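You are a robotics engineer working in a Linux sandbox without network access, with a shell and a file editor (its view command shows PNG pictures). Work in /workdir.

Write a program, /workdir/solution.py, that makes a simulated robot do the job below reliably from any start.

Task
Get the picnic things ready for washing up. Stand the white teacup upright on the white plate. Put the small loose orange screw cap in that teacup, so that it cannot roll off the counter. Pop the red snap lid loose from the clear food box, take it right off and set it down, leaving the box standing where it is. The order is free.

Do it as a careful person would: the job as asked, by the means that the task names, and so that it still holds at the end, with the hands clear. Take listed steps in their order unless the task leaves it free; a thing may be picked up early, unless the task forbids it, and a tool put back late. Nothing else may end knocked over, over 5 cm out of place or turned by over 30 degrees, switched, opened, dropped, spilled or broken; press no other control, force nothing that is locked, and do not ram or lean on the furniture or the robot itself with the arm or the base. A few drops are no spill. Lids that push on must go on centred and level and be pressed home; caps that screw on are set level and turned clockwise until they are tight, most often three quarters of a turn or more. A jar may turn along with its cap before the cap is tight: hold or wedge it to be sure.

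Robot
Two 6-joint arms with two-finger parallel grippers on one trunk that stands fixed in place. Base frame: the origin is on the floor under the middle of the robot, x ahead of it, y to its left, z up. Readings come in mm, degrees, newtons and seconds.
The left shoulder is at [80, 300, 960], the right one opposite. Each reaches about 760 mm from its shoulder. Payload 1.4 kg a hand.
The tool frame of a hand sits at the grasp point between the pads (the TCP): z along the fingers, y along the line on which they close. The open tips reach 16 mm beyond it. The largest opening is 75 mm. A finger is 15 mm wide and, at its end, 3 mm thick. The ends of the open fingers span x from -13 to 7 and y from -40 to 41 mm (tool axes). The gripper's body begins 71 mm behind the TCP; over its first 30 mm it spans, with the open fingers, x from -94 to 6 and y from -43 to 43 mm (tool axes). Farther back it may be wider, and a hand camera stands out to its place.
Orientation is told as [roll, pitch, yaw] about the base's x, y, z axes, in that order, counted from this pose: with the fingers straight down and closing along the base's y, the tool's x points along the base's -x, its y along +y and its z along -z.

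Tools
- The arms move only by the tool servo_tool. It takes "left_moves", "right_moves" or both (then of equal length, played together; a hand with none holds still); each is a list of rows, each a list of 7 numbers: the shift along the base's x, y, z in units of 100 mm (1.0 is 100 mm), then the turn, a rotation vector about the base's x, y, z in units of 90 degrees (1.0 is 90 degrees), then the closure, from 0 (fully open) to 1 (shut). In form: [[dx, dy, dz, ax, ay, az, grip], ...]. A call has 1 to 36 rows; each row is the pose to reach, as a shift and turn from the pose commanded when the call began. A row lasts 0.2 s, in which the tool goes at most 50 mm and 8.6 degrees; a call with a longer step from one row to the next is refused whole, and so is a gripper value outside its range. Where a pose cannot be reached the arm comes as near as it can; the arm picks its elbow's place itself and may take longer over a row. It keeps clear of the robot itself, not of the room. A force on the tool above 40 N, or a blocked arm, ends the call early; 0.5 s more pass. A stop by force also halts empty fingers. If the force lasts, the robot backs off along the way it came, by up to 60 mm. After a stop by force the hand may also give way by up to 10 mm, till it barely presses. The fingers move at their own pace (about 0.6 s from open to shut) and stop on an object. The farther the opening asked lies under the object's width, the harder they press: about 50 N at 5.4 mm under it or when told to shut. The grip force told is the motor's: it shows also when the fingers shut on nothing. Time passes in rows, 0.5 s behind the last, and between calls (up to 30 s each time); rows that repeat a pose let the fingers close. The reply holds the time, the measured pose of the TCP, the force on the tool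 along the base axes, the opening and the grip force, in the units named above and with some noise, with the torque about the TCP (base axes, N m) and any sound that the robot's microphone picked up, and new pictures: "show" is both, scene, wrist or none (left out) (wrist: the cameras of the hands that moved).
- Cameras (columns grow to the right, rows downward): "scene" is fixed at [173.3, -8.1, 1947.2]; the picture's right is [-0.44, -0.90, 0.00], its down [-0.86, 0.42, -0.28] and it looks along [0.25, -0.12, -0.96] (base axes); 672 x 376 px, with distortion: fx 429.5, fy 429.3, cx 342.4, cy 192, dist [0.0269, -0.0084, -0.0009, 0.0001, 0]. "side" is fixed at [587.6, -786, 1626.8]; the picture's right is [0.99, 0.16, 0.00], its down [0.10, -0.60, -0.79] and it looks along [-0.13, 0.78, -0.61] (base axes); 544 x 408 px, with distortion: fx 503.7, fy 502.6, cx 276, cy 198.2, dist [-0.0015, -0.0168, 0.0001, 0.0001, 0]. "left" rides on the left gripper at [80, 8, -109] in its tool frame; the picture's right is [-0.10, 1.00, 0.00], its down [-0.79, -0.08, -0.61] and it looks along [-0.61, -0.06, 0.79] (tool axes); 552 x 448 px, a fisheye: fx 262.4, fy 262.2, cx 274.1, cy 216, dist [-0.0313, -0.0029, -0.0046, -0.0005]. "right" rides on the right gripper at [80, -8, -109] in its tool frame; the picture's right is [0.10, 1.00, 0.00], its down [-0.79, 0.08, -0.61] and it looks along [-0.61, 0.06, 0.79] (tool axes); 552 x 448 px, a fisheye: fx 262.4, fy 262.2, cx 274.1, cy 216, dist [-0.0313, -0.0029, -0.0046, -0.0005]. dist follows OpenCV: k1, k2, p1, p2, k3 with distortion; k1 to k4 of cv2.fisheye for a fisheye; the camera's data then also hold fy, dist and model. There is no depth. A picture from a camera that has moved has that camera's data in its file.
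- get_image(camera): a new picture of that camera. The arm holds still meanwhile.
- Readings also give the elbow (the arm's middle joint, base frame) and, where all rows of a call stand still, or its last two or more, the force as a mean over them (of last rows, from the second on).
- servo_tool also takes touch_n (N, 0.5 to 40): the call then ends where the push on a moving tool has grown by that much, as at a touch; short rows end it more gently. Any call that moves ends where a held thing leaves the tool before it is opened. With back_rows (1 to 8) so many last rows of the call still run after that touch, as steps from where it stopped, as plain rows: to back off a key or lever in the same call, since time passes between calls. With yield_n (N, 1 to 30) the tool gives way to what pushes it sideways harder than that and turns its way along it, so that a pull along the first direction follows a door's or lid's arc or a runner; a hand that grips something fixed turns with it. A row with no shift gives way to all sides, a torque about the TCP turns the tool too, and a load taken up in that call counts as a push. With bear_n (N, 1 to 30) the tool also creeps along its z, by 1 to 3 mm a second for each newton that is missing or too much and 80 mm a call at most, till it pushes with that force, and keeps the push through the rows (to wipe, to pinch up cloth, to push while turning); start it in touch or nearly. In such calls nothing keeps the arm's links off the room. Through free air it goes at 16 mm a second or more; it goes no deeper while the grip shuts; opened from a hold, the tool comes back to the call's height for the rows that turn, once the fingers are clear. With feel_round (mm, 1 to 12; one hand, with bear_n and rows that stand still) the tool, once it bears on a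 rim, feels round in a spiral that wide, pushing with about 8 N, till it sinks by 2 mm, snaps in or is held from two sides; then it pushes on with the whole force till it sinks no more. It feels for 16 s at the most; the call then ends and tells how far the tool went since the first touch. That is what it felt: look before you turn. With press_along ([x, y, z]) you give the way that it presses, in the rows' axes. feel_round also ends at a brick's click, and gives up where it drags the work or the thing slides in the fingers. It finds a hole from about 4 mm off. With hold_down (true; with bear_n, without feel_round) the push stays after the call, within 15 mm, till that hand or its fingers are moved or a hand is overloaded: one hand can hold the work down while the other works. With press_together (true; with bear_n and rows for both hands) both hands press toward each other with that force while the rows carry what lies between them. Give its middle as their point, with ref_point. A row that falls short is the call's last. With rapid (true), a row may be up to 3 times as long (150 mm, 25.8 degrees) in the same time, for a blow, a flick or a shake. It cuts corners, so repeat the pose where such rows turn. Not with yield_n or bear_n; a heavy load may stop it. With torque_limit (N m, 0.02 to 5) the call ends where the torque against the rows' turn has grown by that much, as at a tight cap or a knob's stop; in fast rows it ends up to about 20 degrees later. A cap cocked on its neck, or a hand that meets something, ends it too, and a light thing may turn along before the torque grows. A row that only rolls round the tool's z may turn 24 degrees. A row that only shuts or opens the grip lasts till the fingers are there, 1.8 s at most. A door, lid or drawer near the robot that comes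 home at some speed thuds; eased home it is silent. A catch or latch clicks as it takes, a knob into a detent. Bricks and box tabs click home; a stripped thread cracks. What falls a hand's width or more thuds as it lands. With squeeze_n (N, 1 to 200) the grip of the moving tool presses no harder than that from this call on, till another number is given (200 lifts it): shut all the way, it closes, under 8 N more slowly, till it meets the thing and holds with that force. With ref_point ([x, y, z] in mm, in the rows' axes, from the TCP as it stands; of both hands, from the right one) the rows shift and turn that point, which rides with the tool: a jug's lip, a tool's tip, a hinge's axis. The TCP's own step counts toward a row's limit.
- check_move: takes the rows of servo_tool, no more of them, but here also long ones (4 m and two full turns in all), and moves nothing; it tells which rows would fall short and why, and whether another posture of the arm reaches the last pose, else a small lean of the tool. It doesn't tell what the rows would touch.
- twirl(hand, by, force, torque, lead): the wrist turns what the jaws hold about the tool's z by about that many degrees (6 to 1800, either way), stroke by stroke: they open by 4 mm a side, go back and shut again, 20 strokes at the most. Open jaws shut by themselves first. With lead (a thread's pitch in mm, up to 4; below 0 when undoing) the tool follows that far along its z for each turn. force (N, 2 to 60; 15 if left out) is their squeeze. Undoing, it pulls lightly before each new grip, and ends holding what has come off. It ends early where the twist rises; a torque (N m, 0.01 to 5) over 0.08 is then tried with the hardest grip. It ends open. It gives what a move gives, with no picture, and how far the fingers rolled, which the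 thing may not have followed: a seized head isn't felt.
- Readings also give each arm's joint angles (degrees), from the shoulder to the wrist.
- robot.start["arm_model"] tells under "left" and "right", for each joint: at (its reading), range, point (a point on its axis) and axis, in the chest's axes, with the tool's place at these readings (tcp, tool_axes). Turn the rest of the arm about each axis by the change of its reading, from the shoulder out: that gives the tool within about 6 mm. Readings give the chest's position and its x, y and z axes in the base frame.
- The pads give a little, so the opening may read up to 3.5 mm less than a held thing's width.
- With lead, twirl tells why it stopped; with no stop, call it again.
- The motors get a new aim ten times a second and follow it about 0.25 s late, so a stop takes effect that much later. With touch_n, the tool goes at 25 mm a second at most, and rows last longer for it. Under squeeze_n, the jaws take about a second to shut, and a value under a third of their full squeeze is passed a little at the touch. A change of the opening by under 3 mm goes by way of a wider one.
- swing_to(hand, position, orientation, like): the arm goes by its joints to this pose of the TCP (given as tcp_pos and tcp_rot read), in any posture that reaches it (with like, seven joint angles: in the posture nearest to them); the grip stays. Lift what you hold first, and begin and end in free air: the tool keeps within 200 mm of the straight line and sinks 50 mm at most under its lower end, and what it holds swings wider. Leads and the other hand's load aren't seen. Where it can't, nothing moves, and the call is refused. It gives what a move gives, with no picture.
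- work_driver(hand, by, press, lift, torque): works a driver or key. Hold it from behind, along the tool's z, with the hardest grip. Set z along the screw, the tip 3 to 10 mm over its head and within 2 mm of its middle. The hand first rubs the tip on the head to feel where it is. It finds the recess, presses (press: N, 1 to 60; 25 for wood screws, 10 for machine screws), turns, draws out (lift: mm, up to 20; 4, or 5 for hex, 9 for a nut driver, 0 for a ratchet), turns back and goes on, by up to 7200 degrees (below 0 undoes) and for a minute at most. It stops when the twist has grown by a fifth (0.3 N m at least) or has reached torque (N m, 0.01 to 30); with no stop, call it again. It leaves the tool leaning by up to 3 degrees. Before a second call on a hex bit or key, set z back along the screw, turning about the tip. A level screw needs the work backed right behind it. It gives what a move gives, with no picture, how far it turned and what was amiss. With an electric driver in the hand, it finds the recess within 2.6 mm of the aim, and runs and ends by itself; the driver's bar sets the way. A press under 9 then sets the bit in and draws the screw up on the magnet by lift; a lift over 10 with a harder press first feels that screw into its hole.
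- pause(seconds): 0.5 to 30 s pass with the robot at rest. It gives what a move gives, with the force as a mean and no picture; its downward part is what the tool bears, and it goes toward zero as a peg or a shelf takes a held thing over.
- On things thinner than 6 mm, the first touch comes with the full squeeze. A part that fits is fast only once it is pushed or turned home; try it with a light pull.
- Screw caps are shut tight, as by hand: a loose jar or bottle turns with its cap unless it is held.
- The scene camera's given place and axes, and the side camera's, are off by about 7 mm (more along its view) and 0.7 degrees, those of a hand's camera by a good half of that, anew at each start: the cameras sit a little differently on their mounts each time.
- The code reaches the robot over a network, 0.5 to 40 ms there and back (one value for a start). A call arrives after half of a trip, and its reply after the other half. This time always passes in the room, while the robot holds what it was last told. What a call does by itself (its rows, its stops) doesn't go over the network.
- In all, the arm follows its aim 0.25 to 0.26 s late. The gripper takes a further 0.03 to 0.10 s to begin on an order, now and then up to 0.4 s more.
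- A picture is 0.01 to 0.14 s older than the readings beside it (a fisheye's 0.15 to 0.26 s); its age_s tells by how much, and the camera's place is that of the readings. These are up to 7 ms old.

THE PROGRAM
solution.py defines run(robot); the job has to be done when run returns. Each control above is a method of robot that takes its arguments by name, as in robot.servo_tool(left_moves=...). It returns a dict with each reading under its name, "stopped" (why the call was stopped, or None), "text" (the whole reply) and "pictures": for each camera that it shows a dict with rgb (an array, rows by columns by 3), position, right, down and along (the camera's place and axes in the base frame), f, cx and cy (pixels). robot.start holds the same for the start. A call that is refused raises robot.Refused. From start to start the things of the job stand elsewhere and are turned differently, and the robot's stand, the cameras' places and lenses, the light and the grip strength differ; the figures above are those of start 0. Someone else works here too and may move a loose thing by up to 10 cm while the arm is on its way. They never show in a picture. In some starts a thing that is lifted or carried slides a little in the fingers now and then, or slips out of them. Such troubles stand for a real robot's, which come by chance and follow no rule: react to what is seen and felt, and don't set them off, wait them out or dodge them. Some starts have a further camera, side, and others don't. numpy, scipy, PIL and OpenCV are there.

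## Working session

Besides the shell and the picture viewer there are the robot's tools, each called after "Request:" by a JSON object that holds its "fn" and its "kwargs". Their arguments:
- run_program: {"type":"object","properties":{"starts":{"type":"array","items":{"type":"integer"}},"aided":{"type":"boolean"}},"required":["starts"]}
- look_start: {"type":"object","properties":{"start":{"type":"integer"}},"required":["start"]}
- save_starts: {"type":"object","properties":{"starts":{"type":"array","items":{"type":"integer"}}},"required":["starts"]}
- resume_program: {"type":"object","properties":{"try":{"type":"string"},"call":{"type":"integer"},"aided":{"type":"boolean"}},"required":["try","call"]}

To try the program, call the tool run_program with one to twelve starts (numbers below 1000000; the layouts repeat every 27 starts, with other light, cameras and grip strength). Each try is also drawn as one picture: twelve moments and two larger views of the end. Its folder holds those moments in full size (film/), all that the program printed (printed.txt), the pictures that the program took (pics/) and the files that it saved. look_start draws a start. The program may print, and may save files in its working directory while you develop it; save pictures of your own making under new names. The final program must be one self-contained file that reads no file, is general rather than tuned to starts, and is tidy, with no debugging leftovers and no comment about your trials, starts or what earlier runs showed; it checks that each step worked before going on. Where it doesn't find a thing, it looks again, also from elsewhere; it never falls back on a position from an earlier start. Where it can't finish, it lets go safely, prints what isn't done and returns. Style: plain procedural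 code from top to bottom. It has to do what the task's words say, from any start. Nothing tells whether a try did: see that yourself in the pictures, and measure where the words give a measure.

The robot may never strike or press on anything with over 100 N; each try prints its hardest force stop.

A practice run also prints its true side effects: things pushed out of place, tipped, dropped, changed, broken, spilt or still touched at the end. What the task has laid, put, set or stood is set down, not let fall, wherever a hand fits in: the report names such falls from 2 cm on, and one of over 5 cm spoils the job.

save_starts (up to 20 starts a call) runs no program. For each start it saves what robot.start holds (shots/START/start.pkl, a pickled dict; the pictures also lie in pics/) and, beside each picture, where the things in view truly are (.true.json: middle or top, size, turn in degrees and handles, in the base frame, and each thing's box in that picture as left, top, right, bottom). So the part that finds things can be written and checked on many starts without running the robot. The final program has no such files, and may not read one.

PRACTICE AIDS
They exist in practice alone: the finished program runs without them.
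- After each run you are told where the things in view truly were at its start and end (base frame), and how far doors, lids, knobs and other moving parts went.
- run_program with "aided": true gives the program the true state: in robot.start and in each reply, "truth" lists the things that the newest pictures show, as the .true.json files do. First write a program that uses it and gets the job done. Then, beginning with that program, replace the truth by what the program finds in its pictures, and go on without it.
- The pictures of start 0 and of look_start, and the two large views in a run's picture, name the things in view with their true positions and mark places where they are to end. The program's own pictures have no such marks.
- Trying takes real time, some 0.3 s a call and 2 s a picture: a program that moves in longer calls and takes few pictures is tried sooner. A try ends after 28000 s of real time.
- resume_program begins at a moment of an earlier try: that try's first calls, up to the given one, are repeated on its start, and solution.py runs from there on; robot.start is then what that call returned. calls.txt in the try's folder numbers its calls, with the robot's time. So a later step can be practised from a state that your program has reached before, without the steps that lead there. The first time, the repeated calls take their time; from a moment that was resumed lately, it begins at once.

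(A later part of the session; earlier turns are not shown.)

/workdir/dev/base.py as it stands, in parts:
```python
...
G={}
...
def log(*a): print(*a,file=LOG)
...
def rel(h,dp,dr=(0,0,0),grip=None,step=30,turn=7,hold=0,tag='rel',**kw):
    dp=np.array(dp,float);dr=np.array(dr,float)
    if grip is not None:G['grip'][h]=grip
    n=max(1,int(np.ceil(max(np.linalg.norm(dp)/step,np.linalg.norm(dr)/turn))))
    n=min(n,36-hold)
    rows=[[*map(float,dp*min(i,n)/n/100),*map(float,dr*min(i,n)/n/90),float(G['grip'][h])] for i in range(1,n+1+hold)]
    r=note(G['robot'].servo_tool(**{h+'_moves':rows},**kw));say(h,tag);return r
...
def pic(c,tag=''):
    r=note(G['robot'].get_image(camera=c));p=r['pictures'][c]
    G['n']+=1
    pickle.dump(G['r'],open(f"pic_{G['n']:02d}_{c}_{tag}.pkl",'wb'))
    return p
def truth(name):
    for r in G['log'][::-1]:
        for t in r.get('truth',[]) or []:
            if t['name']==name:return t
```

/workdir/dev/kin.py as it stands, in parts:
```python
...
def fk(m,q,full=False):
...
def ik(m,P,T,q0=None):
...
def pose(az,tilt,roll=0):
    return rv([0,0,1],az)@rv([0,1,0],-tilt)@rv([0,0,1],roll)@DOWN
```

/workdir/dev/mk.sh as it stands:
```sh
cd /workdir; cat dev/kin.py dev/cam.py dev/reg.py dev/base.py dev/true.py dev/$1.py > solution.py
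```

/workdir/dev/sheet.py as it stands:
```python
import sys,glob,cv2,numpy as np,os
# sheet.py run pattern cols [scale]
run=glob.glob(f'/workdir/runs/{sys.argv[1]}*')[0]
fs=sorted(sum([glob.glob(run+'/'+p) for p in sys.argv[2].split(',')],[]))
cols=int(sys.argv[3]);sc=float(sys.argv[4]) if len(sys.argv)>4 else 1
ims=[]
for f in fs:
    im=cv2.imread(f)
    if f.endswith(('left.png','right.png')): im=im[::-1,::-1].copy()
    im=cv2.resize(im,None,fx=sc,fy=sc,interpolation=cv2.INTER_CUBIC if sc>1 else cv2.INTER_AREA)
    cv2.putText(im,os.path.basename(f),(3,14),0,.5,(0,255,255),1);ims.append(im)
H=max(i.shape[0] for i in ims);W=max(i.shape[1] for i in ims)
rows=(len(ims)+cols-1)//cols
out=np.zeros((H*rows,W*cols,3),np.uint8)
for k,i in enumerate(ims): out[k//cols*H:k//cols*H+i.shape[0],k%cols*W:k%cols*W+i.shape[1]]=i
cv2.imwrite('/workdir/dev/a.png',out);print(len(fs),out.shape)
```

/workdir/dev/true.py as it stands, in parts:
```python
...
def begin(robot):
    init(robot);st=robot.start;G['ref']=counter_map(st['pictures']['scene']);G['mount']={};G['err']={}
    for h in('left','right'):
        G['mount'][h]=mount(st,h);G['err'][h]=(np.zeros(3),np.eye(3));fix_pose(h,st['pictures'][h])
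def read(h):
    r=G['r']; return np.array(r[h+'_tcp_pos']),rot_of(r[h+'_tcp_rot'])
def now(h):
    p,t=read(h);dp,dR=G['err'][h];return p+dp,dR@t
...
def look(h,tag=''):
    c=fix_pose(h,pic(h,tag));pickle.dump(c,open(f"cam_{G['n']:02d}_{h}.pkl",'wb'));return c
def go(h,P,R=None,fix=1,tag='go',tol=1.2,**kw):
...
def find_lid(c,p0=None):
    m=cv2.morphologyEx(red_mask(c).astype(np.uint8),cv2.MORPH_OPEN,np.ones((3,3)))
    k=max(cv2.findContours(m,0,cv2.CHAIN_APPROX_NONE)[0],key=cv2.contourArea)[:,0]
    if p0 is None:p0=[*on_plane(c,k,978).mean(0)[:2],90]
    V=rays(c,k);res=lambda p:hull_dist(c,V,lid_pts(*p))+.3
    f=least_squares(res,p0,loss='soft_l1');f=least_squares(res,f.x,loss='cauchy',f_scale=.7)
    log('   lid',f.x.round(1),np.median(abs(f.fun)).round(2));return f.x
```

View /workdir/dev/a.png

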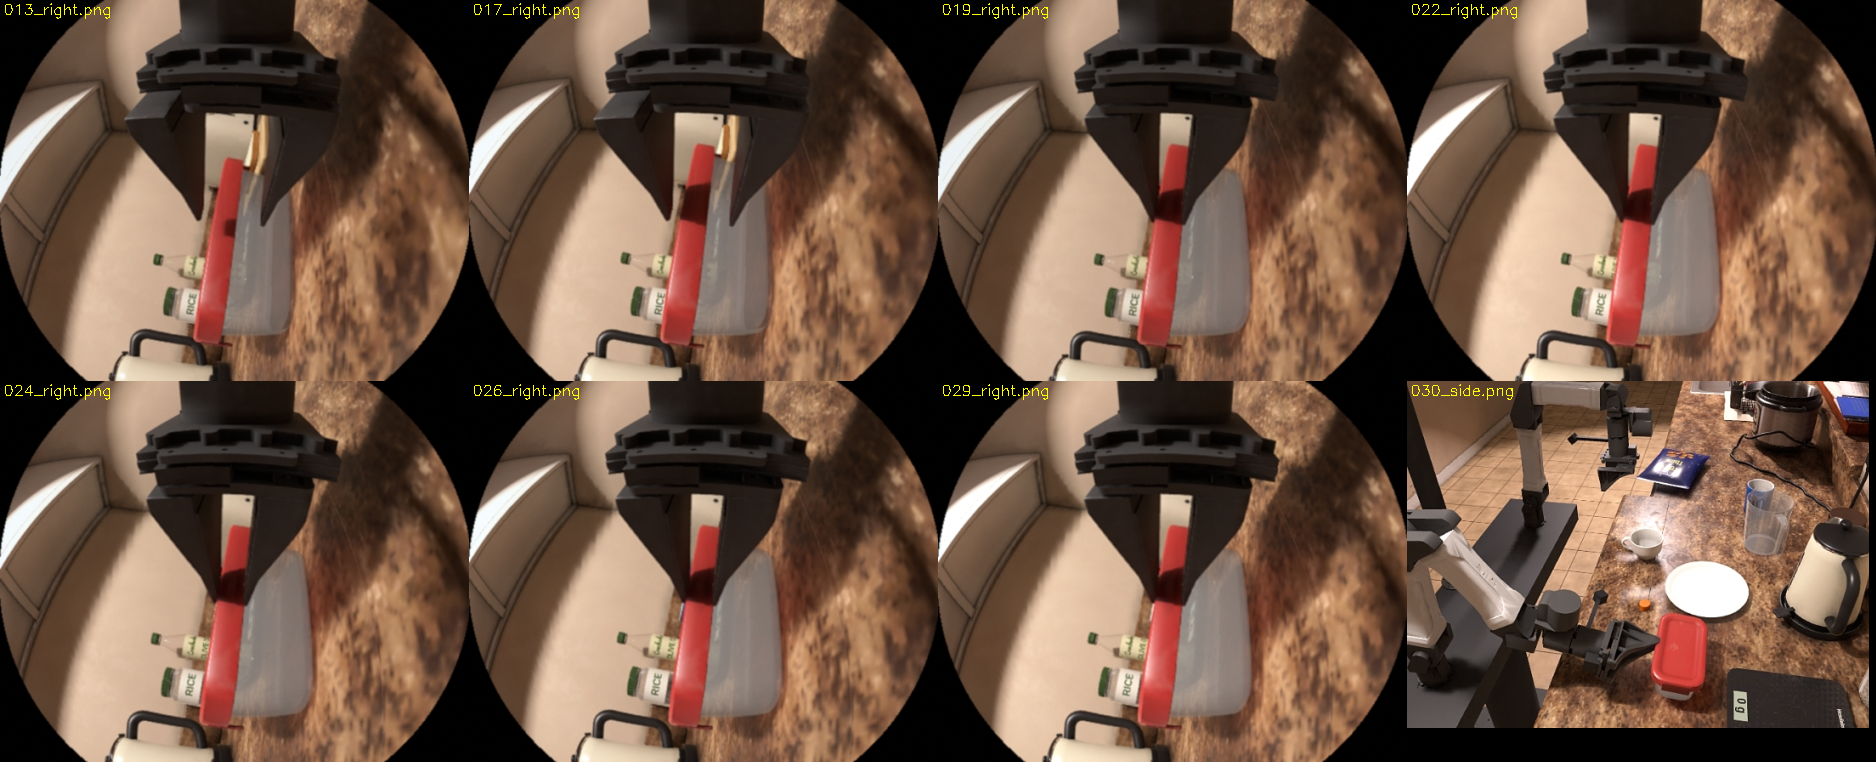

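```bash
cd /workdir; cat >> dev/true.py <<'E'
def tl():
    o=[]
    for n in('lid','food box'):
        t=truth(n)
        if t:o.append(f"{n} {t['centre']} yaw {t['yaw']} tilt {t.get('tilt')}")
    log('   TRUTH',*o)
def strain(h,P,R,d,n,step,stop=None,tag='strain',**kw):
    d=np.array(d,float)
    for i in range(n):
        p,t=now(h);e=P-p;e-=d*(e@d)
        r=rel(h,.7*e+d*step,.8*np.degrees(Rot.from_matrix(R@t.T).as_rotvec()),step=4,tag=tag,**kw)
        log('      at',now(h)[0].round(1),r[h+'_joint angles'])
        if r['stopped'] or (stop and -np.dot(r[h+'_contact_force'],d)>stop):break
E
cat > dev/e4.py <<'E'
def run(robot):
    begin(robot);h='right'
    L=find_lid(robot.start['pictures']['scene'])
    go(h,[330,-330,1070],pose(0,20),fix=0)
    go(h,[430,L[1],1060],pose(0,40),fix=0);L=find_lid(look(h),L)
    R=pose(0,40)
    go(h,[L[0],L[1]-60,1020],R,grip=1);look(h)
    go(h,[L[0],L[1]-60,995],R);look(h)
    strain(h,np.array([L[0],L[1]-60,990]),R,[0,0,-1],10,10,stop=25);look(h);tl()
    rel(h,[0,0,70]);go(h,[470,L[1]-30,1040],pose(0,45),fix=0)
    R=pose(0,82,-90);y=L[1]-40
    go(h,[470,y,1010],R,fix=0,grip=.5);look(h)
    go(h,[490,y,972],R);look(h)
    x=L[0]-48+7-15
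    go(h,[x-15,y,973],R,fix=2);look(h)
    go(h,[x,y,973],R,fix=1,step=5)
    rel(h,[0,0,0],grip=1,hold=5,tag='shut');look(h);tl();Pr,Rr=now(h)
    h='left';R=pose(-46,72,-90)
    go(h,[380,250,1090],pose(-10,30),fix=0,grip=1)
    go(h,[470,0,1090],pose(-40,60,-90),fix=0);look(h)
    P=np.array([L[0]-10,L[1]+30,990])
    go(h,P+[0,0,25],R);look(h);go(h,P,R)
    strain(h,P,R,[0,0,-1],12,10,stop=20);look(h);tl()
    h='right'
    for i in range(4):
        strain(h,Pr,Rr,[0,0,1],2,10,stop=20);look(h);tl()
    pic('side')
E
sh dev/mk.sh e4
```

```text
(no output)
```

Request:
{"fn": "run_program", "kwargs": {"starts": [0], "aided": true}}

```text
start 0: the program ran to its end; ended at 71 s after 66 calls; force stops 0; side effects: food box was pushed out of place; food box is still touched; food box/cap is still touched; picture: runs/008_start0/film.png
truly, at the start (base frame, mm): teacup middle [444.0, 112.0, 945.0], turned -178.0 degrees; side plate middle [620.0, -10.0, 924.0], turned -90.0 degrees; orange bottle cap middle [481.0, -83.0, 922.0], turned 51.0 degrees; food box middle [580.0, -250.0, 944.0], turned -90.0 degrees; blue snack bag middle [482.0, 606.0, 940.0], turned 166.0 degrees; lid middle [580.0, -250.0, 973.0], turned -90.0 degrees; towel drawer middle [629.0, 399.0, 783.0], slid to -0.0 (shut 0.0, open 450.0)
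truly, at the end (base frame, mm): teacup middle [444.0, 112.0, 945.0], turned -178.0 degrees; side plate middle [620.0, -10.0, 924.0], turned -90.0 degrees; orange bottle cap middle [481.0, -83.0, 922.0], turned 51.0 degrees; food box middle [584.0, -227.0, 954.0], turned -112.0 degrees; lid middle [587.0, -227.0, 983.0], turned -112.0 degrees; kitchen scale tare button middle [694.0, -375.0, 933.0], slid to -0.0 (shut 0.0, open 2.0); kitchen scale middle [780.0, -320.0, 923.0], turned -90.0 degrees; kettle switch middle [783.0, -88.0, 952.0], turned to 0.0 degrees (shut 0.0, open 14.0); slice of bread middle [719.0, -520.0, 933.0]; bread board middle [720.0, -520.0, 920.0], turned -90.0 degrees; kettle middle [880.0, -63.0, 1028.0], turned -90.0 degrees; kettle base middle [880.0, -32.0, 925.0], turned -90.0 degrees; kettle lid middle [881.0, -35.0, 1129.0], turned to -0.0 degrees (shut 0.0, open 82.0); jar of rice middle [965.0, -250.0, 993.0], turned -90.0 degrees; lid middle [965.0, -250.0, 1068.0], turned -90.0 degrees; oil bottle middle [975.0, -360.0, 1023.0], turned -90.0 degrees
truly, parts that move: towel drawer slides from 0 (shut) to 450 (open) mm: -0 at the start, -0 to -0 on the way, -0 at the end; kitchen scale tare button slides from 0 (shut) to 2 (open) mm: -0 at the start, -0 to -0 on the way, -0 at the end; kettle switch turns from 0 (shut) to 14 (open) degrees: 0 at the start, 0 to 0 on the way, 0 at the end; kettle lid turns from 0 (shut) to 82 (open) degrees: -0 at the start, -0 to -0 on the way, -0 at the end
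```

```bash
cd /workdir; R=$(ls -d runs/*|tail -1); echo $R; grep -v '^go\|want' $R/log.txt | cut -c1-200 | sed 's/stop=None//'; python3 dev/sheet.py $(basename $R) 'film/0[3579]*.png,pics/0[1-9]?_side.png' 3 .85
```

```text
runs/008_start0
   look left 63 true [ 306.9  305.  1031.6] [-2.  -1.4  2.2] moved [1.3 4.2 0. ]
   look right 46 true [ 259.4 -442.8 1026.7] [3.2 1.5 1.2] moved [17.4 21.6 -7.4]
   lid [ 587.9 -238.    91. ] 0.8
   look right 186 true [ 421.  -257.7 1057.3] [ -4.9 -39.1   2.5] moved [ -7.1 -17.3  -9. ]
   lid [ 588.4 -238.4   90.4] 0.42
   look right 30 true [ 589.2 -289.7 1018.7] [  0.3 -40.3  -1. ] moved [ 0.8  7.8 -1.5]
   look right 36 true [ 591.  -298.5  991.4] [  0.3 -39.8  -0.4] moved [ 0.3  0.5 -0.2]
strain       t=10.4 r p=[582.0, -309.8, 1009.0] r=[-0.1, -46.3, -1.5] F=[4.5, -1.1, 6.1] T=[0.02, 0.14, 0.01] o=0.0 f=34.0 
      at [ 593.4 -297.2  991. ] [-0.9, 23.9, 0.0, 78.7, 31.2, 90.5, 0.4]
strain       t=11.5 r p=[582.8, -311.2, 1008.5] r=[-0.5, -47.3, -1.2] F=[2.2, -0.4, 5.2] T=[0.01, 0.17, 0.01] o=0.0 f=34.1 
      at [ 594.2 -298.6  990.5] [-1.1, 23.1, 0.0, 80.5, 29.1, 90.5, 0.1]
strain       t=12.7 r p=[582.5, -311.5, 1007.5] r=[-0.4, -47.2, -1.2] F=[-3.3, 1.0, 3.0] T=[-0.04, 0.01, -0.03] o=0.0 f=34.3 
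      at [ 593.9 -298.9  989.5] [-1.1, 23.2, 0.0, 80.5, 29.1, 90.4, 0.1]
strain       t=13.8 r p=[582.6, -310.9, 1006.6] r=[-0.5, -47.0, -1.1] F=[-4.4, 0.1, 4.8] T=[0.07, 0.08, 0.03] o=0.0 f=34.0 
      at [ 594.  -298.3  988.6] [-1.0, 23.4, 0.0, 80.3, 29.4, 90.6, 0.1]
strain       t=14.9 r p=[582.5, -311.4, 1006.1] r=[-0.4, -46.7, -1.2] F=[-5.8, -0.3, 5.7] T=[0.02, 0.11, -0.01] o=0.0 f=34.1 
      at [ 593.9 -298.8  988.1] [-1.1, 23.6, 0.0, 80.0, 29.7, 90.5, 0.1]
strain       t=16.0 r p=[582.9, -310.9, 1005.4] r=[-0.4, -46.8, -1.1] F=[0.2, -0.8, 11.4] T=[0.07, 0.19, 0.02] o=0.0 f=34.2 
      at [ 594.3 -298.3  987.4] [-1.0, 23.6, 0.0, 80.2, 29.4, 90.5, 0.1]
strain       t=17.1 r p=[583.0, -311.2, 1004.5] r=[-0.4, -46.8, -1.3] F=[-2.9, 0.1, 12.0] T=[0.03, 0.16, 0.03] o=0.0 f=34.2 
      at [ 594.4 -298.6  986.5] [-1.0, 23.6, 0.0, 80.4, 29.2, 90.6, 0.2]
strain       t=18.3 r p=[583.2, -310.7, 1003.8] r=[-0.3, -46.9, -1.4] F=[-2.4, 0.2, 14.2] T=[0.07, 0.24, 0.08] o=0.0 f=34.0 
      at [ 594.6 -298.1  985.8] [-1.0, 23.6, 0.0, 80.6, 28.9, 90.7, 0.3]
strain       t=19.4 r p=[583.3, -311.2, 1002.8] r=[-0.4, -46.8, -1.4] F=[-8.0, -0.1, 12.8] T=[0.03, 0.17, -0.04] o=0.0 f=33.7 
      at [ 594.7 -298.6  984.8] [-1.1, 23.7, 0.0, 80.7, 28.8, 90.6, 0.2]
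strain       t=20.6 r p=[583.6, -310.1, 1001.7] r=[-0.4, -46.8, -1.2] F=[-9.7, -0.7, 14.7] T=[0.09, 0.13, 0.09] o=0.0 f=33.8 
      at [ 595.  -297.5  983.7] [-0.9, 23.8, 0.0, 80.8, 28.6, 90.7, 0.2]
   look right 26 true [ 596. -299.  991.] [  0.1 -43.1   0.1] moved [ 0.9 -1.5  7.3]
   TRUTH lid [584.0, -251.0, 974.0] yaw -88.0 tilt 0 food box [584.0, -251.0, 944.0] yaw -88.0 tilt 0
rel          t=22.3 r p=[556.3, -310.0, 1004.8] r=[-0.6, -35.9, -1.3] F=[-7.3, 0.2, -0.2] T=[0.02, -0.03, -0.03] o=0.0 f=34.5 
   look right 43 true [ 482.7 -279.4  998.9] [ 76.5  -0.4 -92.9] moved [ 12.6  -2.4 -15.1]
   look right 23 true [ 492.7 -275.7  970.9] [ 82.4   0.5 -90. ] moved [2.3 2.5 0.8]
   look right 16 true [ 516.2 -277.6  974.3] [ 81.1   0.4 -90.1] moved [-0.6  0.7  0.5]
shut         t=35.2 r p=[506.4, -291.3, 1000.3] r=[87.7, -0.2, -90.9] F=[-2.1, 0.5, -0.1] T=[-0.01, -0.05, -0.02] o=16.2 f=50.2 
   look right 30 true [ 534.1 -280.1  975.8] [ 83.4  -0.1 -89.8] moved [ 1.  -0.6 -0. ]
   TRUTH lid [584.0, -225.0, 975.0] yaw -110.0 tilt 2 food box [583.0, -224.0, 946.0] yaw -110.0 tilt 2
   look left 96 true [ 466.2   10.3 1089.3] [  60.9    1.1 -130.2] moved [-2.8  6.9 -2.1]
   look left 24 true [ 587.4 -205.6 1004.5] [  70.6    1.6 -137. ] moved [ 7.6  3.5 -2.9]
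strain       t=47.8 l p=[572.7, -224.2, 995.7] r=[73.5, 0.8, -135.2] F=[5.1, -6.9, 1.6] T=[0.03, 0.08, -0.08] o=0.1 f=37.7 
      at [ 578.8 -209.6  990.7] [50.2, 62.2, 0.0, 46.0, -1.6, 95.0, -89.4]
strain       t=49.0 l p=[572.6, -224.1, 995.7] r=[73.8, 1.0, -135.3] F=[7.6, -7.7, 1.2] T=[0.06, 0.05, -0.07] o=0.1 f=37.4 
      at [ 578.7 -209.5  990.7] [50.2, 62.0, 0.0, 46.6, -2.3, 95.0, -89.6]
strain       t=50.1 l p=[572.4, -224.2, 994.6] r=[73.4, 1.1, -135.4] F=[0.8, -1.6, 1.5] T=[0.07, 0.02, -0.02] o=0.1 f=37.5 
      at [ 578.5 -209.6  989.6] [50.2, 62.1, 0.0, 46.4, -1.9, 94.9, -89.7]
strain       t=51.2 l p=[572.3, -224.1, 994.1] r=[73.2, 1.1, -135.4] F=[-1.8, 2.5, 2.8] T=[0.1, 0.09, -0.03] o=0.1 f=37.6 
      at [ 578.4 -209.5  989.1] [50.2, 62.2, 0.0, 46.2, -1.6, 94.9, -89.6]
strain       t=52.3 l p=[572.6, -223.7, 993.5] r=[72.8, 1.0, -135.3] F=[-4.9, 5.7, 3.9] T=[0.14, 0.1, -0.05] o=0.1 f=37.4 
      at [ 578.7 -209.1  988.5] [50.2, 62.4, 0.0, 45.7, -0.8, 94.9, -89.5]
strain       t=53.5 l p=[573.4, -223.7, 993.8] r=[73.2, 1.0, -135.2] F=[2.2, -2.0, 4.8] T=[0.18, 0.15, -0.03] o=0.1 f=37.0 
      at [ 579.5 -209.1  988.8] [50.1, 62.4, 0.0, 45.8, -1.4, 94.9, -89.5]
strain       t=54.6 l p=[574.4, -225.5, 993.2] r=[73.9, 0.9, -135.2] F=[-7.3, 10.6, 4.8] T=[0.18, 0.17, -0.01] o=0.1 f=37.2 
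      at [ 580.5 -210.9  988.2] [50.2, 63.0, 0.0, 45.5, -2.3, 95.0, -89.5]
strain       t=55.7 l p=[574.9, -225.3, 993.1] r=[74.1, 0.8, -135.3] F=[-1.2, 2.1, 6.1] T=[0.25, 0.23, 0.05] o=0.1 f=36.9 
      at [ 581.  -210.7  988.1] [50.1, 63.0, 0.0, 45.7, -2.7, 94.9, -89.5]
strain       t=56.8 l p=[574.6, -225.6, 992.9] r=[74.0, 0.9, -135.3] F=[-0.8, 0.6, 7.6] T=[0.26, 0.2, 0.01] o=0.1 f=37.1 
      at [ 580.7 -211.   987.9] [50.1, 63.0, 0.0, 45.7, -2.7, 94.9, -89.5]
strain       t=58.0 l p=[573.6, -226.6, 991.8] r=[73.7, 1.0, -135.3] F=[-1.8, 1.7, 8.8] T=[0.27, 0.24, -0.04] o=0.1 f=37.6 
      at [ 579.7 -212.   986.8] [50.3, 63.2, 0.0, 45.2, -2.1, 95.0, -89.5]
strain       t=59.6 l p=[577.0, -225.5, 1000.0] r=[75.5, 1.5, -135.0] F=[0.8, -0.9, 0.2] T=[-0.09, -0.13, 0.05] o=0.1 f=37.3 stop=stopped in row 3 (left hand): the arm was blocked; the commanded pose 
       stops so far: 1 | stopped in row 3 (left hand): the arm was blocked; the commanded pose is now the measured one
      at [ 583.1 -210.9  995. ] [50.1, 63.1, 0.0, 45.2, -3.7, 95.3, -90.2]
   look left 25 true [ 581.5 -212.8  999.6] [  77.     0.6 -135.9] moved [-1.6 -1.9  4.6]
   TRUTH lid [586.0, -228.0, 975.0] yaw -110.0 tilt 2 food box [585.0, -228.0, 945.0] yaw -110.0 tilt 2
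strain       t=61.6 r p=[505.6, -293.1, 1003.5] r=[86.7, -0.2, -91.5] F=[1.1, -0.7, -4.1] T=[-0.05, -0.15, -0.1] o=16.0 f=49.7 
       stops so far: 1
      at [ 533.3 -281.9  979. ] [-6.7, 8.2, 0.0, 149.4, -64.2, 84.8, 89.5]
strain       t=62.8 r p=[506.1, -293.5, 1005.7] r=[86.2, -0.5, -91.2] F=[1.3, 1.6, -5.7] T=[-0.05, -0.13, -0.09] o=16.0 f=49.9 
       stops so far: 1
      at [ 533.8 -282.3  981.2] [-6.9, 7.2, 0.0, 148.8, -62.2, 84.4, 89.1]
   look right 31 true [ 533.1 -282.8  979.7] [ 81.6  -0.4 -90.2] moved [-0.6 -0.6 -1.5]
   TRUTH lid [583.0, -228.0, 976.0] yaw -110.0 tilt 4 food box [581.0, -227.0, 947.0] yaw -110.0 tilt 4
strain       t=64.3 r p=[506.3, -291.2, 1007.3] r=[85.7, -0.5, -91.0] F=[-0.2, -0.6, -4.4] T=[-0.1, -0.01, -0.08] o=16.1 f=50.0 
       stops so far: 1
      at [ 533.3 -280.5  981.3] [-6.6, 6.5, 0.0, 148.5, -60.6, 84.5, 89.1]
strain       t=65.4 r p=[506.4, -291.1, 1008.5] r=[85.8, -0.7, -91.0] F=[-0.3, -0.8, -3.6] T=[-0.12, 0.21, -0.07] o=16.1 f=50.1 
       stops so far: 1
      at [ 533.4 -280.4  982.5] [-6.6, 6.3, 0.0, 148.4, -60.4, 84.5, 88.9]
   look right 34 true [ 533.1 -282.9  981.7] [ 81.2  -0.7 -90.2] moved [-0.3 -2.5 -0.8]
   TRUTH lid [583.0, -228.0, 977.0] yaw -111.0 tilt 5 food box [581.0, -228.0, 948.0] yaw -110.0 tilt 5
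strain       t=67.0 r p=[506.5, -290.6, 1010.5] r=[86.0, -0.6, -91.0] F=[-1.7, -1.2, -4.7] T=[-0.25, 0.18, -0.02] o=16.1 f=50.5 
       stops so far: 1
      at [ 533.2 -282.4  983.7] [-6.4, 6.0, 0.0, 148.3, -60.3, 84.6, 89.0]
strain       t=68.1 r p=[506.9, -290.0, 1012.3] r=[86.1, -0.6, -90.7] F=[-5.1, 0.3, -6.3] T=[-0.35, 0.08, -0.02] o=16.1 f=50.3 
       stops so far: 1
      at [ 533.6 -281.8  985.5] [-6.4, 5.8, 0.0, 148.1, -60.0, 84.3, 89.0]
   look right 39 true [ 533.2 -282.   984.6] [ 81.4  -0.7 -89.9] moved [-0.4 -0.1 -0.9]
   TRUTH lid [584.0, -228.0, 978.0] yaw -111.0 tilt 6 food box [582.0, -228.0, 949.0] yaw -111.0 tilt 6
strain       t=69.8 r p=[508.4, -287.7, 1016.2] r=[86.5, -0.6, -90.6] F=[-1.0, -0.7, -7.1] T=[-0.39, 0.12, 0.04] o=16.0 f=50.2 
       stops so far: 1
      at [ 534.7 -279.7  988.5] [-6.1, 5.5, 0.0, 147.6, -59.6, 84.6, 89.0]
strain       t=70.9 r p=[508.6, -288.0, 1020.1] r=[86.7, -0.6, -90.6] F=[0.4, -1.0, -8.2] T=[-0.41, 0.1, 0.0] o=16.0 f=49.7 
       stops so far: 1
      at [ 534.9 -280.   992.4] [-6.1, 4.8, 0.0, 147.3, -58.8, 84.6, 89.1]
   look right 46 true [ 535.  -280.   991.3] [ 82.   -1.  -89.9] moved [ 0.1 -0.  -1.1]
   TRUTH lid [587.0, -227.0, 983.0] yaw -112.0 tilt 7 food box [584.0, -227.0, 954.0] yaw -112.0 tilt 7
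5 (694, 1632, 3)
```

View /workdir/dev/a.png

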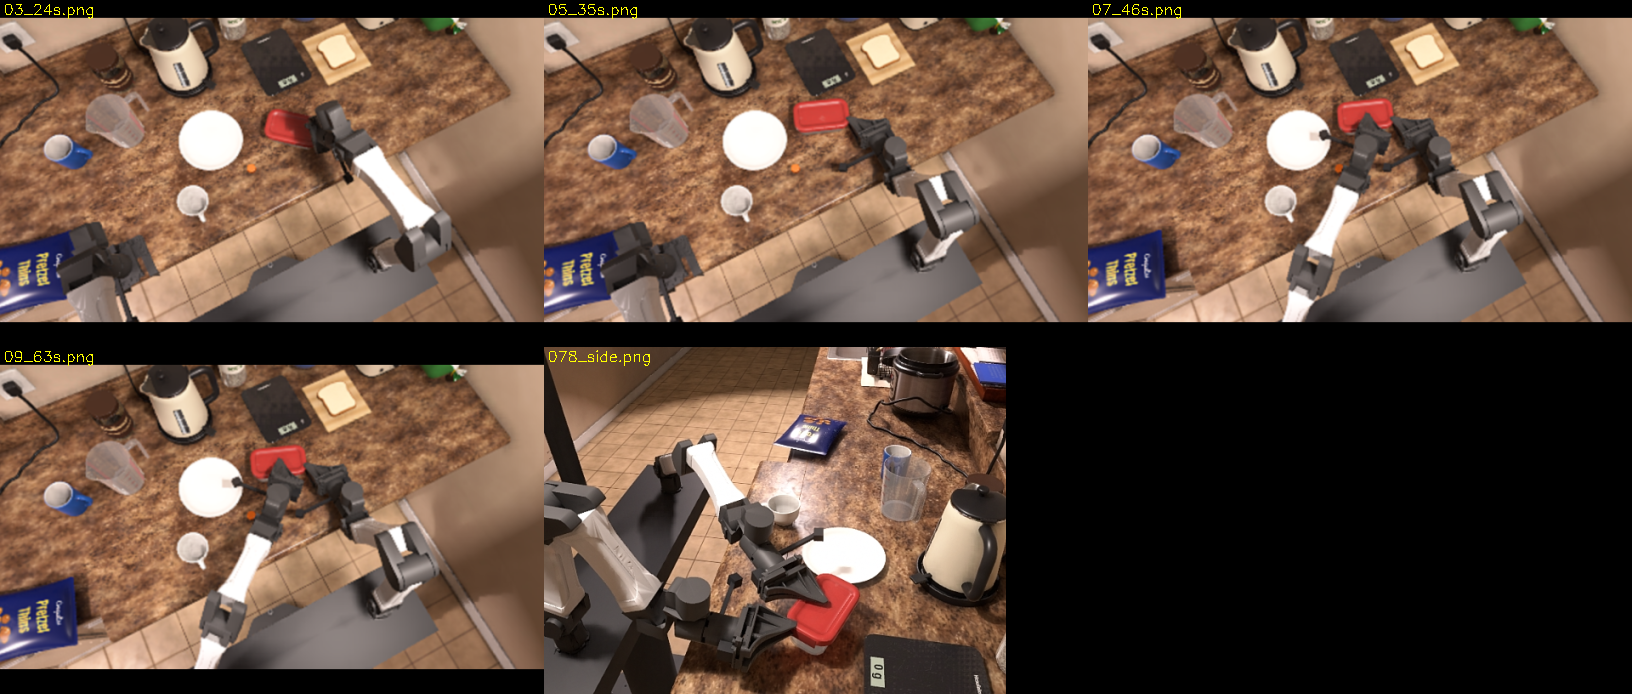

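```bash
cd /workdir; python3 - <<'E'
import sys;sys.path.insert(0,'/workdir/dev')
from kin import *
import pickle
d=pickle.load(open('/workdir/shots/0/start.pkl','rb'))
m=d['arm_model']['right']
for end in (1,-1):
 for y in (-200,-250,-350):
  for roll in (180,0):
    out=[]
    for tilt in (35,45,55):
        ok=[]
        for az in range(20,100,5):
            best=min((ik(m,np.array([578,y-end*48,928]),pose(end*az,tilt,roll),[0,40,0,60,50,90,q7]) for q7 in(-90,90)),key=lambda x:x[1])
            if best[1]<1: ok.append(az);q=best[0]
        out.append(f"tilt{tilt}: az {min(ok) if ok else 0}-{max(ok) if ok else 0} {q.round() if ok else ''}")
    print(end,y,roll,*out)
E
```

```text
1 -200 180 tilt35: az 60-80 [-9. 60.  0. 39. 80. 55. 91.] tilt45: az 60-80 [-11.  61.   0.  43.  77.  45.  89.] tilt55: az 65-80 [-12.  63.   0.  46.  75.  35.  86.]
1 -200 0 tilt35: az 20-75 [ -1.  59.   0.  29.  82.  56. -73.] tilt45: az 20-80 [ -4.  62.   0.  27.  85.  45. -81.] tilt55: az 20-80 [ -7.  59.   0.  36.  80.  35. -84.]
1 -250 180 tilt35: az 55-75 [-14.  60.   0.  40.  80.  55.  91.] tilt45: az 55-75 [-16.  60.   0.  44.  77.  45.  88.] tilt55: az 60-75 [-18.  63.   0.  46.  76.  35.  85.]
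1 -250 0 tilt35: az 20-70 [ -6.  58.   0.  31.  81.  56. -73.] tilt45: az 20-75 [ -9.  61.   0.  29.  85.  45. -82.] tilt55: az 20-75 [-12.  59.   0.  37.  80.  35. -85.]
1 -350 180 tilt35: az 45-65 [-25.  67.   0.  25.  88.  55.  90.] tilt45: az 45-65 [-27.  67.   0.  31.  84.  45.  87.] tilt55: az 45-65 [-29.  69.   0.  34.  82.  35.  84.]
1 -350 0 tilt35: az 20-55 [-17.  59.   0.  30.  79.  57. -68.] tilt45: az 20-60 [-20.  59.   0.  33.  79.  46. -76.] tilt55: az 20-60 [-23.  55.   0.  43.  71.  36. -78.]
-1 -200 180 tilt35: az 40-55 [ 30.  64.   0.  32.  81. 125. -96.] tilt45: az 40-55 [ 32.  62.   0.  40.  74. 135. -94.] tilt55: az 45-55 [ 33.  63.   0.  45.  69. 145. -93.]
-1 -200 0 tilt35: az 20-45 [ 22.  61.   0.  25.  78. 122.  62.] tilt45: az 20-50 [ 25.  58.   0.  35.  72. 133.  69.] tilt55: az 20-55 [ 28.  62.   0.  31.  77. 144.  77.]
-1 -250 180 tilt35: az 45-65 [ 25.  67.   0.  25.  88. 125. -90.] tilt45: az 45-65 [ 27.  67.   0.  31.  84. 135. -87.] tilt55: az 45-65 [ 29.  69.   0.  34.  82. 145. -84.]
-1 -250 0 tilt35: az 20-55 [ 17.  59.   0.  29.  79. 123.  68.] tilt45: az 20-60 [ 20.  59.   0.  33.  79. 134.  76.] tilt55: az 20-60 [ 23.  55.   0.  43.  71. 144.  78.]
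-1 -350 180 tilt35: az 55-75 [ 14.  60.   0.  40.  80. 125. -91.] tilt45: az 55-75 [ 16.  60.   0.  44.  77. 135. -88.] tilt55: az 60-75 [ 18.  63.   0.  46.  76. 145. -85.]
-1 -350 0 tilt35: az 20-70 [  6.  58.   0.  31.  81. 124.  73.] tilt45: az 20-75 [  9.  61.   0.  29.  85. 135.  82.] tilt55: az 20-75 [ 12.  59.   0.  37.  80. 145.  85.]
```

```bash
cd /workdir; cat >> dev/true.py <<'E'
KP=np.array([80,80,1,80,10,10,10.])
def cmd_of(h):
    if h not in G.setdefault('cmd',{}):G['cmd'][h]=read(h)
    return G['cmd'][h]
_rel=rel
def rel(h,dp,dr=(0,0,0),**kw):
    P,R=cmd_of(h);r=_rel(h,dp,dr,**kw)
    G['cmd'][h]=read(h) if r['stopped'] else (P+np.array(dp,float),Rot.from_rotvec(np.radians(np.array(dr,float))).as_matrix()@R)
    return r
def command(h,P,R,**kw):
    p,t=cmd_of(h);return rel(h,P-p,np.degrees(Rot.from_matrix(R@t.T).as_rotvec()),**kw)
def relax(h,**kw): return command(h,*read(h),tag='relax',**kw)
def model(h): return G['robot'].start['arm_model'][h] if 'arm_model' in G['robot'].start else G['am'][h]
def load(h,base,F,M=(0,0,0),**kw):
    P,R=base;m=model(h);q,e=ik(m,P,R,G['r'][h+'_joint angles']);p,t,pts,axs=fk(m,q,True)
    tau=np.cross(axs,p-pts)@np.array(F,float)/1000+axs@np.array(M,float)
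    q2=q+np.degrees(tau/KP);p2,t2=fk(m,q2)
    log('   load',np.round(F,1),np.round(M,2),'dq',(q2-q).round(1),'dp',(p2-p).round())
    r=command(h,P+p2-p,t2@t.T@R,tag='load',**kw)
    log('      off',(read(h)[0]-P).round(1),np.degrees(Rot.from_matrix(read(h)[1]@R.T).as_rotvec()).round(1),'dq',(np.array(r[h+'_joint angles'])-q).round(1))
    return r
E
cat > dev/e5.py <<'E'
def run(robot):
    begin(robot);h='right'
    L=find_lid(robot.start['pictures']['scene'])
    go(h,[330,-330,1070],pose(0,20),fix=0)
    go(h,[430,L[1],1060],pose(0,40),fix=0);L=find_lid(look(h),L)
    az=74;R=pose(az,40,180);a=np.array([np.cos(np.radians(az)),np.sin(np.radians(az)),0]);c=np.array([a[1],-a[0],0]);O=np.array([L[0],L[1],0])
    go(h,[480,L[1]-100,1040],pose(25,40,100),fix=0)
    go(h,O-130*a+12*c+[0,0,1000],R,fix=0);L=find_lid(look(h),L)
    go(h,O-110*a+12*c+[0,0,945],R);L=find_lid(look(h),L);O=np.array([L[0],L[1],0])
    go(h,O-90*a+12*c+[0,0,931],R,fix=3);look(h)
    go(h,O-75*a+12*c+[0,0,931],R,fix=2,step=5);look(h)
    go(h,O-58*a+12*c+[0,0,931],R,fix=2,step=5);look(h);tl();pic('side')
    rel(h,[0,0,0],grip=1,hold=5,tag='shut');look(h);tl();pic('side')
    base=read(h)
    for N in (3,6,9,12):
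        F=np.array([0,0,-N]);load(h,base,F,np.cross([0,.115,0],F),step=5,turn=2);look(h);tl()
    pic('side')
E
sh dev/mk.sh e5
cat > dev/show.sh <<'E'
cd /workdir; R=$(ls -d runs/*|tail -1); echo $R; grep -v '^go\|want\|stops so far: .$' $R/log.txt | cut -c1-220 | sed 's/stop=None//' | tail -${4:-100}; python3 dev/sheet.py $(basename $R) "$1" $2 $3
E
```

```text
(no output)
```

Request:
{"fn": "run_program", "kwargs": {"starts": [0], "aided": true}}

```text
start 0: the program ran to its end; ended at 30 s after 35 calls; force stops 0; side effects: none; picture: runs/009_start0/film.png
truly, at the start (base frame, mm): teacup middle [444.0, 112.0, 945.0], turned -178.0 degrees; side plate middle [620.0, -10.0, 924.0], turned -90.0 degrees; orange bottle cap middle [481.0, -83.0, 922.0], turned 51.0 degrees; food box middle [580.0, -250.0, 944.0], turned -90.0 degrees; blue snack bag middle [482.0, 606.0, 940.0], turned 166.0 degrees; lid middle [580.0, -250.0, 973.0], turned -90.0 degrees; towel drawer middle [629.0, 399.0, 783.0], slid to -0.0 (shut 0.0, open 450.0)
truly, at the end (base frame, mm): teacup middle [444.0, 112.0, 945.0], turned -178.0 degrees; side plate middle [620.0, -10.0, 924.0], turned -90.0 degrees; orange bottle cap middle [481.0, -83.0, 922.0], turned 51.0 degrees; food box middle [580.0, -250.0, 944.0], turned -90.0 degrees; lid middle [580.0, -250.0, 973.0], turned -90.0 degrees; kitchen scale tare button middle [694.0, -375.0, 933.0], slid to -0.0 (shut 0.0, open 2.0); slice of bread middle [719.0, -520.0, 933.0]; kitchen scale middle [780.0, -320.0, 923.0], turned -90.0 degrees; bread board middle [720.0, -520.0, 920.0], turned -90.0 degrees; blue snack bag middle [482.0, 606.0, 940.0], turned 166.0 degrees; towel drawer middle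 [629.0, 399.0, 783.0], slid to -0.0 (shut 0.0, open 450.0); kettle switch middle [783.0, -88.0, 952.0], turned to 0.0 degrees (shut 0.0, open 14.0)
truly, parts that move: towel drawer slides from 0 (shut) to 450 (open) mm: -0 at the start, -0 to -0 on the way, -0 at the end; kitchen scale tare button slides from 0 (shut) to 2 (open) mm: -0 at the start, -0 to -0 on the way, -0 at the end; kettle switch turns from 0 (shut) to 14 (open) degrees: 0 at the start, 0 to 0 on the way, 0 at the end
```

```bash
cd /workdir; sh dev/show.sh 'pics/0[1-9]?_right.png,pics/0[1-9]?_side.png' 4 .8
```

```text
runs/009_start0
   look left 63 true [ 306.9  305.  1031.6] [-2.  -1.4  2.2] moved [1.3 4.2 0. ]
   look right 46 true [ 259.4 -442.8 1026.7] [3.2 1.5 1.2] moved [17.4 21.6 -7.4]
   lid [ 587.9 -238.    91. ] 0.8
   look right 190 true [ 421.  -256.7 1055.8] [ -4.4 -39.1   2.3] moved [ -6.9 -17.   -7.9]
   lid [ 588.4 -238.6   90.3] 0.44
       right hand out of reach, approached as far as the arm can: row 17 (row 17: joint 6 at its end (1 is at the shoulder); short by 9.0 mm and 9.0 degrees)
       right hand out of reach, approached as far as the arm can: row 1 (row 1: joint 6 at its end (1 is at the shoulder); short by 6.0 mm and 7.0 degrees)
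   look right 102 true [ 478.5 -318.  1035.4] [-38.6  -4.5 117.8] moved [ 1.  11.4 -3.2]
   lid [ 587.4 -238.4   91.6] 0.71
       right hand out of reach, approached as far as the arm can: row 1 (row 1: joint 6 at its end (1 is at the shoulder); short by 7.0 mm and 7.0 degrees)
       right hand out of reach, approached as far as the arm can: row 1 (row 1: joint 6 at its end (1 is at the shoulder); short by 6.0 mm and 6.0 degrees)
   look right 100 true [ 479.9 -318.2 1035.9] [-38.9  -4.3 117.9] moved [-0.  -1.1 -0.2]
   lid [ 587.4 -238.4   91.6] 0.69
       right hand out of reach, approached as far as the arm can: row 1 (row 1: joint 6 at its end (1 is at the shoulder); short by 7.0 mm and 7.0 degrees)
       right hand out of reach, approached as far as the arm can: row 1 (row 1: joint 6 at its end (1 is at the shoulder); short by 7.0 mm and 6.0 degrees)
       right hand out of reach, approached as far as the arm can: row 1 (row 1: joint 6 at its end (1 is at the shoulder); short by 7.0 mm and 6.0 degrees)
       right hand out of reach, approached as far as the arm can: row 1 (row 1: joint 6 at its end (1 is at the shoulder); short by 7.0 mm and 7.0 degrees)
   look right 102 true [ 481.7 -315.9 1034.9] [-39.3  -3.9 118.4] moved [-0.2 -0.6 -0.4]
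       right hand out of reach, approached as far as the arm can: row 1 (row 1: joint 6 at its end (1 is at the shoulder); short by 4.0 mm and 4.0 degrees)
       right hand out of reach, approached as far as the arm can: row 1 (row 1: joint 6 at its end (1 is at the shoulder); short by 4.0 mm and 4.0 degrees)
       right hand out of reach, approached as far as the arm can: row 1 (row 1: joint 6 at its end (1 is at the shoulder); short by 4.0 mm and 4.0 degrees)
   look right 101 true [ 483.8 -312.3 1030.9] [-39.7  -3.5 119. ] moved [ 0.1 -0.4  0. ]
       right hand out of reach, approached as far as the arm can: row 1 (row 1: joint 6 at its end (1 is at the shoulder); short by 4.0 mm and 4.0 degrees)
       right hand out of reach, approached as far as the arm can: row 1 (row 1: joint 6 at its end (1 is at the shoulder); short by 4.0 mm and 4.0 degrees)
       right hand out of reach, approached as far as the arm can: row 1 (row 1: joint 6 at its end (1 is at the shoulder); short by 4.0 mm and 4.0 degrees)
   look right 101 true [ 486.2 -308.4 1029.1] [-40.2  -2.9 119.6] moved [ 0.1 -0.5 -0.4]
   TRUTH lid [580.0, -250.0, 973.0] yaw -90.0 tilt 0 food box [580.0, -250.0, 944.0] yaw -90.0 tilt 0
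shut         t=23.3 r p=[474.4, -321.9, 1047.4] r=[-43.8, -0.3, 118.6] F=[2.3, -1.1, 1.3] T=[0.04, 0.04, 0.01] o=0.0 f=34.2 
   look right 102 true [ 486.1 -307.9 1028. ] [-40.1  -2.8 119.5] moved [ 0.1  0.6 -0. ]
   TRUTH lid [580.0, -250.0, 973.0] yaw -90.0 tilt 0 food box [580.0, -250.0, 944.0] yaw -90.0 tilt 0
   load [ 0  0 -3] [-0.34  0.    0.  ] dq [ 0.   0.8  0.   0.9  2.6  2.  -0.7] dp [-10.  -4. -19.]
load         t=24.5 r p=[461.6, -318.9, 1062.1] r=[-44.3, 0.1, 118.7] F=[5.2, -2.6, 3.6] T=[0.03, 0.04, 0.09] o=0.0 f=34.6 
       right hand out of reach, approached as far as the arm can: row 1 (row 1: joint 6 at its end (1 is at the shoulder); short by 20.0 mm and 1.0 degrees)
      off [-12.8   3.   14.7] [-0.1 -0.6  0.1] dq [ 0.3 -3.2  0.  -0.2  2.7  0.1  0.1]
   look right 93 true [ 473.8 -305.7 1042.3] [-40.5  -2.5 119.8] moved [ 0.6 -0.8 -0.3]
   TRUTH lid [580.0, -250.0, 973.0] yaw -90.0 tilt 0 food box [580.0, -250.0, 944.0] yaw -90.0 tilt 0
   load [ 0  0 -6] [-0.69  0.    0.  ] dq [ 0.   1.6  0.   1.7  5.1  4.  -1.4] dp [-21.  -9. -37.]
load         t=26.5 r p=[451.1, -320.6, 1048.1] r=[-40.9, -0.3, 117.9] F=[0.9, -0.3, 1.6] T=[0.0, 0.05, 0.06] o=0.0 f=34.2 
      off [-23.3   1.3   0.7] [-1.4  2.6 -0.7] dq [ 0.7 -3.4  0.   1.1  4.7  2.2  0.1]
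   look right 97 true [ 462.5 -306.8 1029.7] [-37.3  -2.8 119. ] moved [-0.8  0.5  1.4]
   TRUTH lid [580.0, -250.0, 973.0] yaw -90.0 tilt 0 food box [580.0, -250.0, 944.0] yaw -90.0 tilt 0
   load [ 0  0 -9] [-1.04  0.    0.  ] dq [ 0.   2.4  0.   2.6  7.7  6.  -2. ] dp [-32. -13. -54.]
load         t=27.9 r p=[448.5, -321.1, 1045.1] r=[-40.0, -0.6, 117.8] F=[0.4, -0.3, 0.8] T=[0.04, -0.08, 0.0] o=0.0 f=34.2 
       right hand out of reach, approached as far as the arm can: row 2 (row 2: joint 6 at its end (1 is at the shoulder); short by 5.0 mm and 1.0 degrees)
      off [-25.9   0.8  -2.3] [-1.5  3.5 -0.8] dq [ 0.7 -3.4  0.   1.2  5.4  2.5  0.1]
   look right 98 true [ 459.2 -307.2 1026.7] [-36.4  -3.  118.8] moved [-0.7  0.1 -0. ]
   TRUTH lid [580.0, -250.0, 973.0] yaw -90.0 tilt 0 food box [580.0, -250.0, 944.0] yaw -90.0 tilt 0
   load [  0   0 -12] [-1.38  0.    0.  ] dq [ 0.   3.3  0.   3.4 10.2  8.  -2.7] dp [-45. -17. -70.]
load         t=30.0 r p=[435.9, -322.8, 1030.8] r=[-35.6, -0.9, 117.1] F=[-0.9, -1.1, 0.0] T=[0.03, -0.06, 0.02] o=0.0 f=33.8 
      off [-38.5  -0.9 -16.6] [-3.3  7.5 -1.4] dq [ 1.3 -3.3  0.   1.9  8.5  5.  -0. ]
   look right 96 true [ 446.2 -309.1 1013.6] [-32.   -3.4 118.1] moved [-0.4 -0.2  1.2]
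   TRUTH lid [580.0, -250.0, 973.0] yaw -90.0 tilt 0 food box [580.0, -250.0, 944.0] yaw -90.0 tilt 0
12 (1074, 1768, 3)
```

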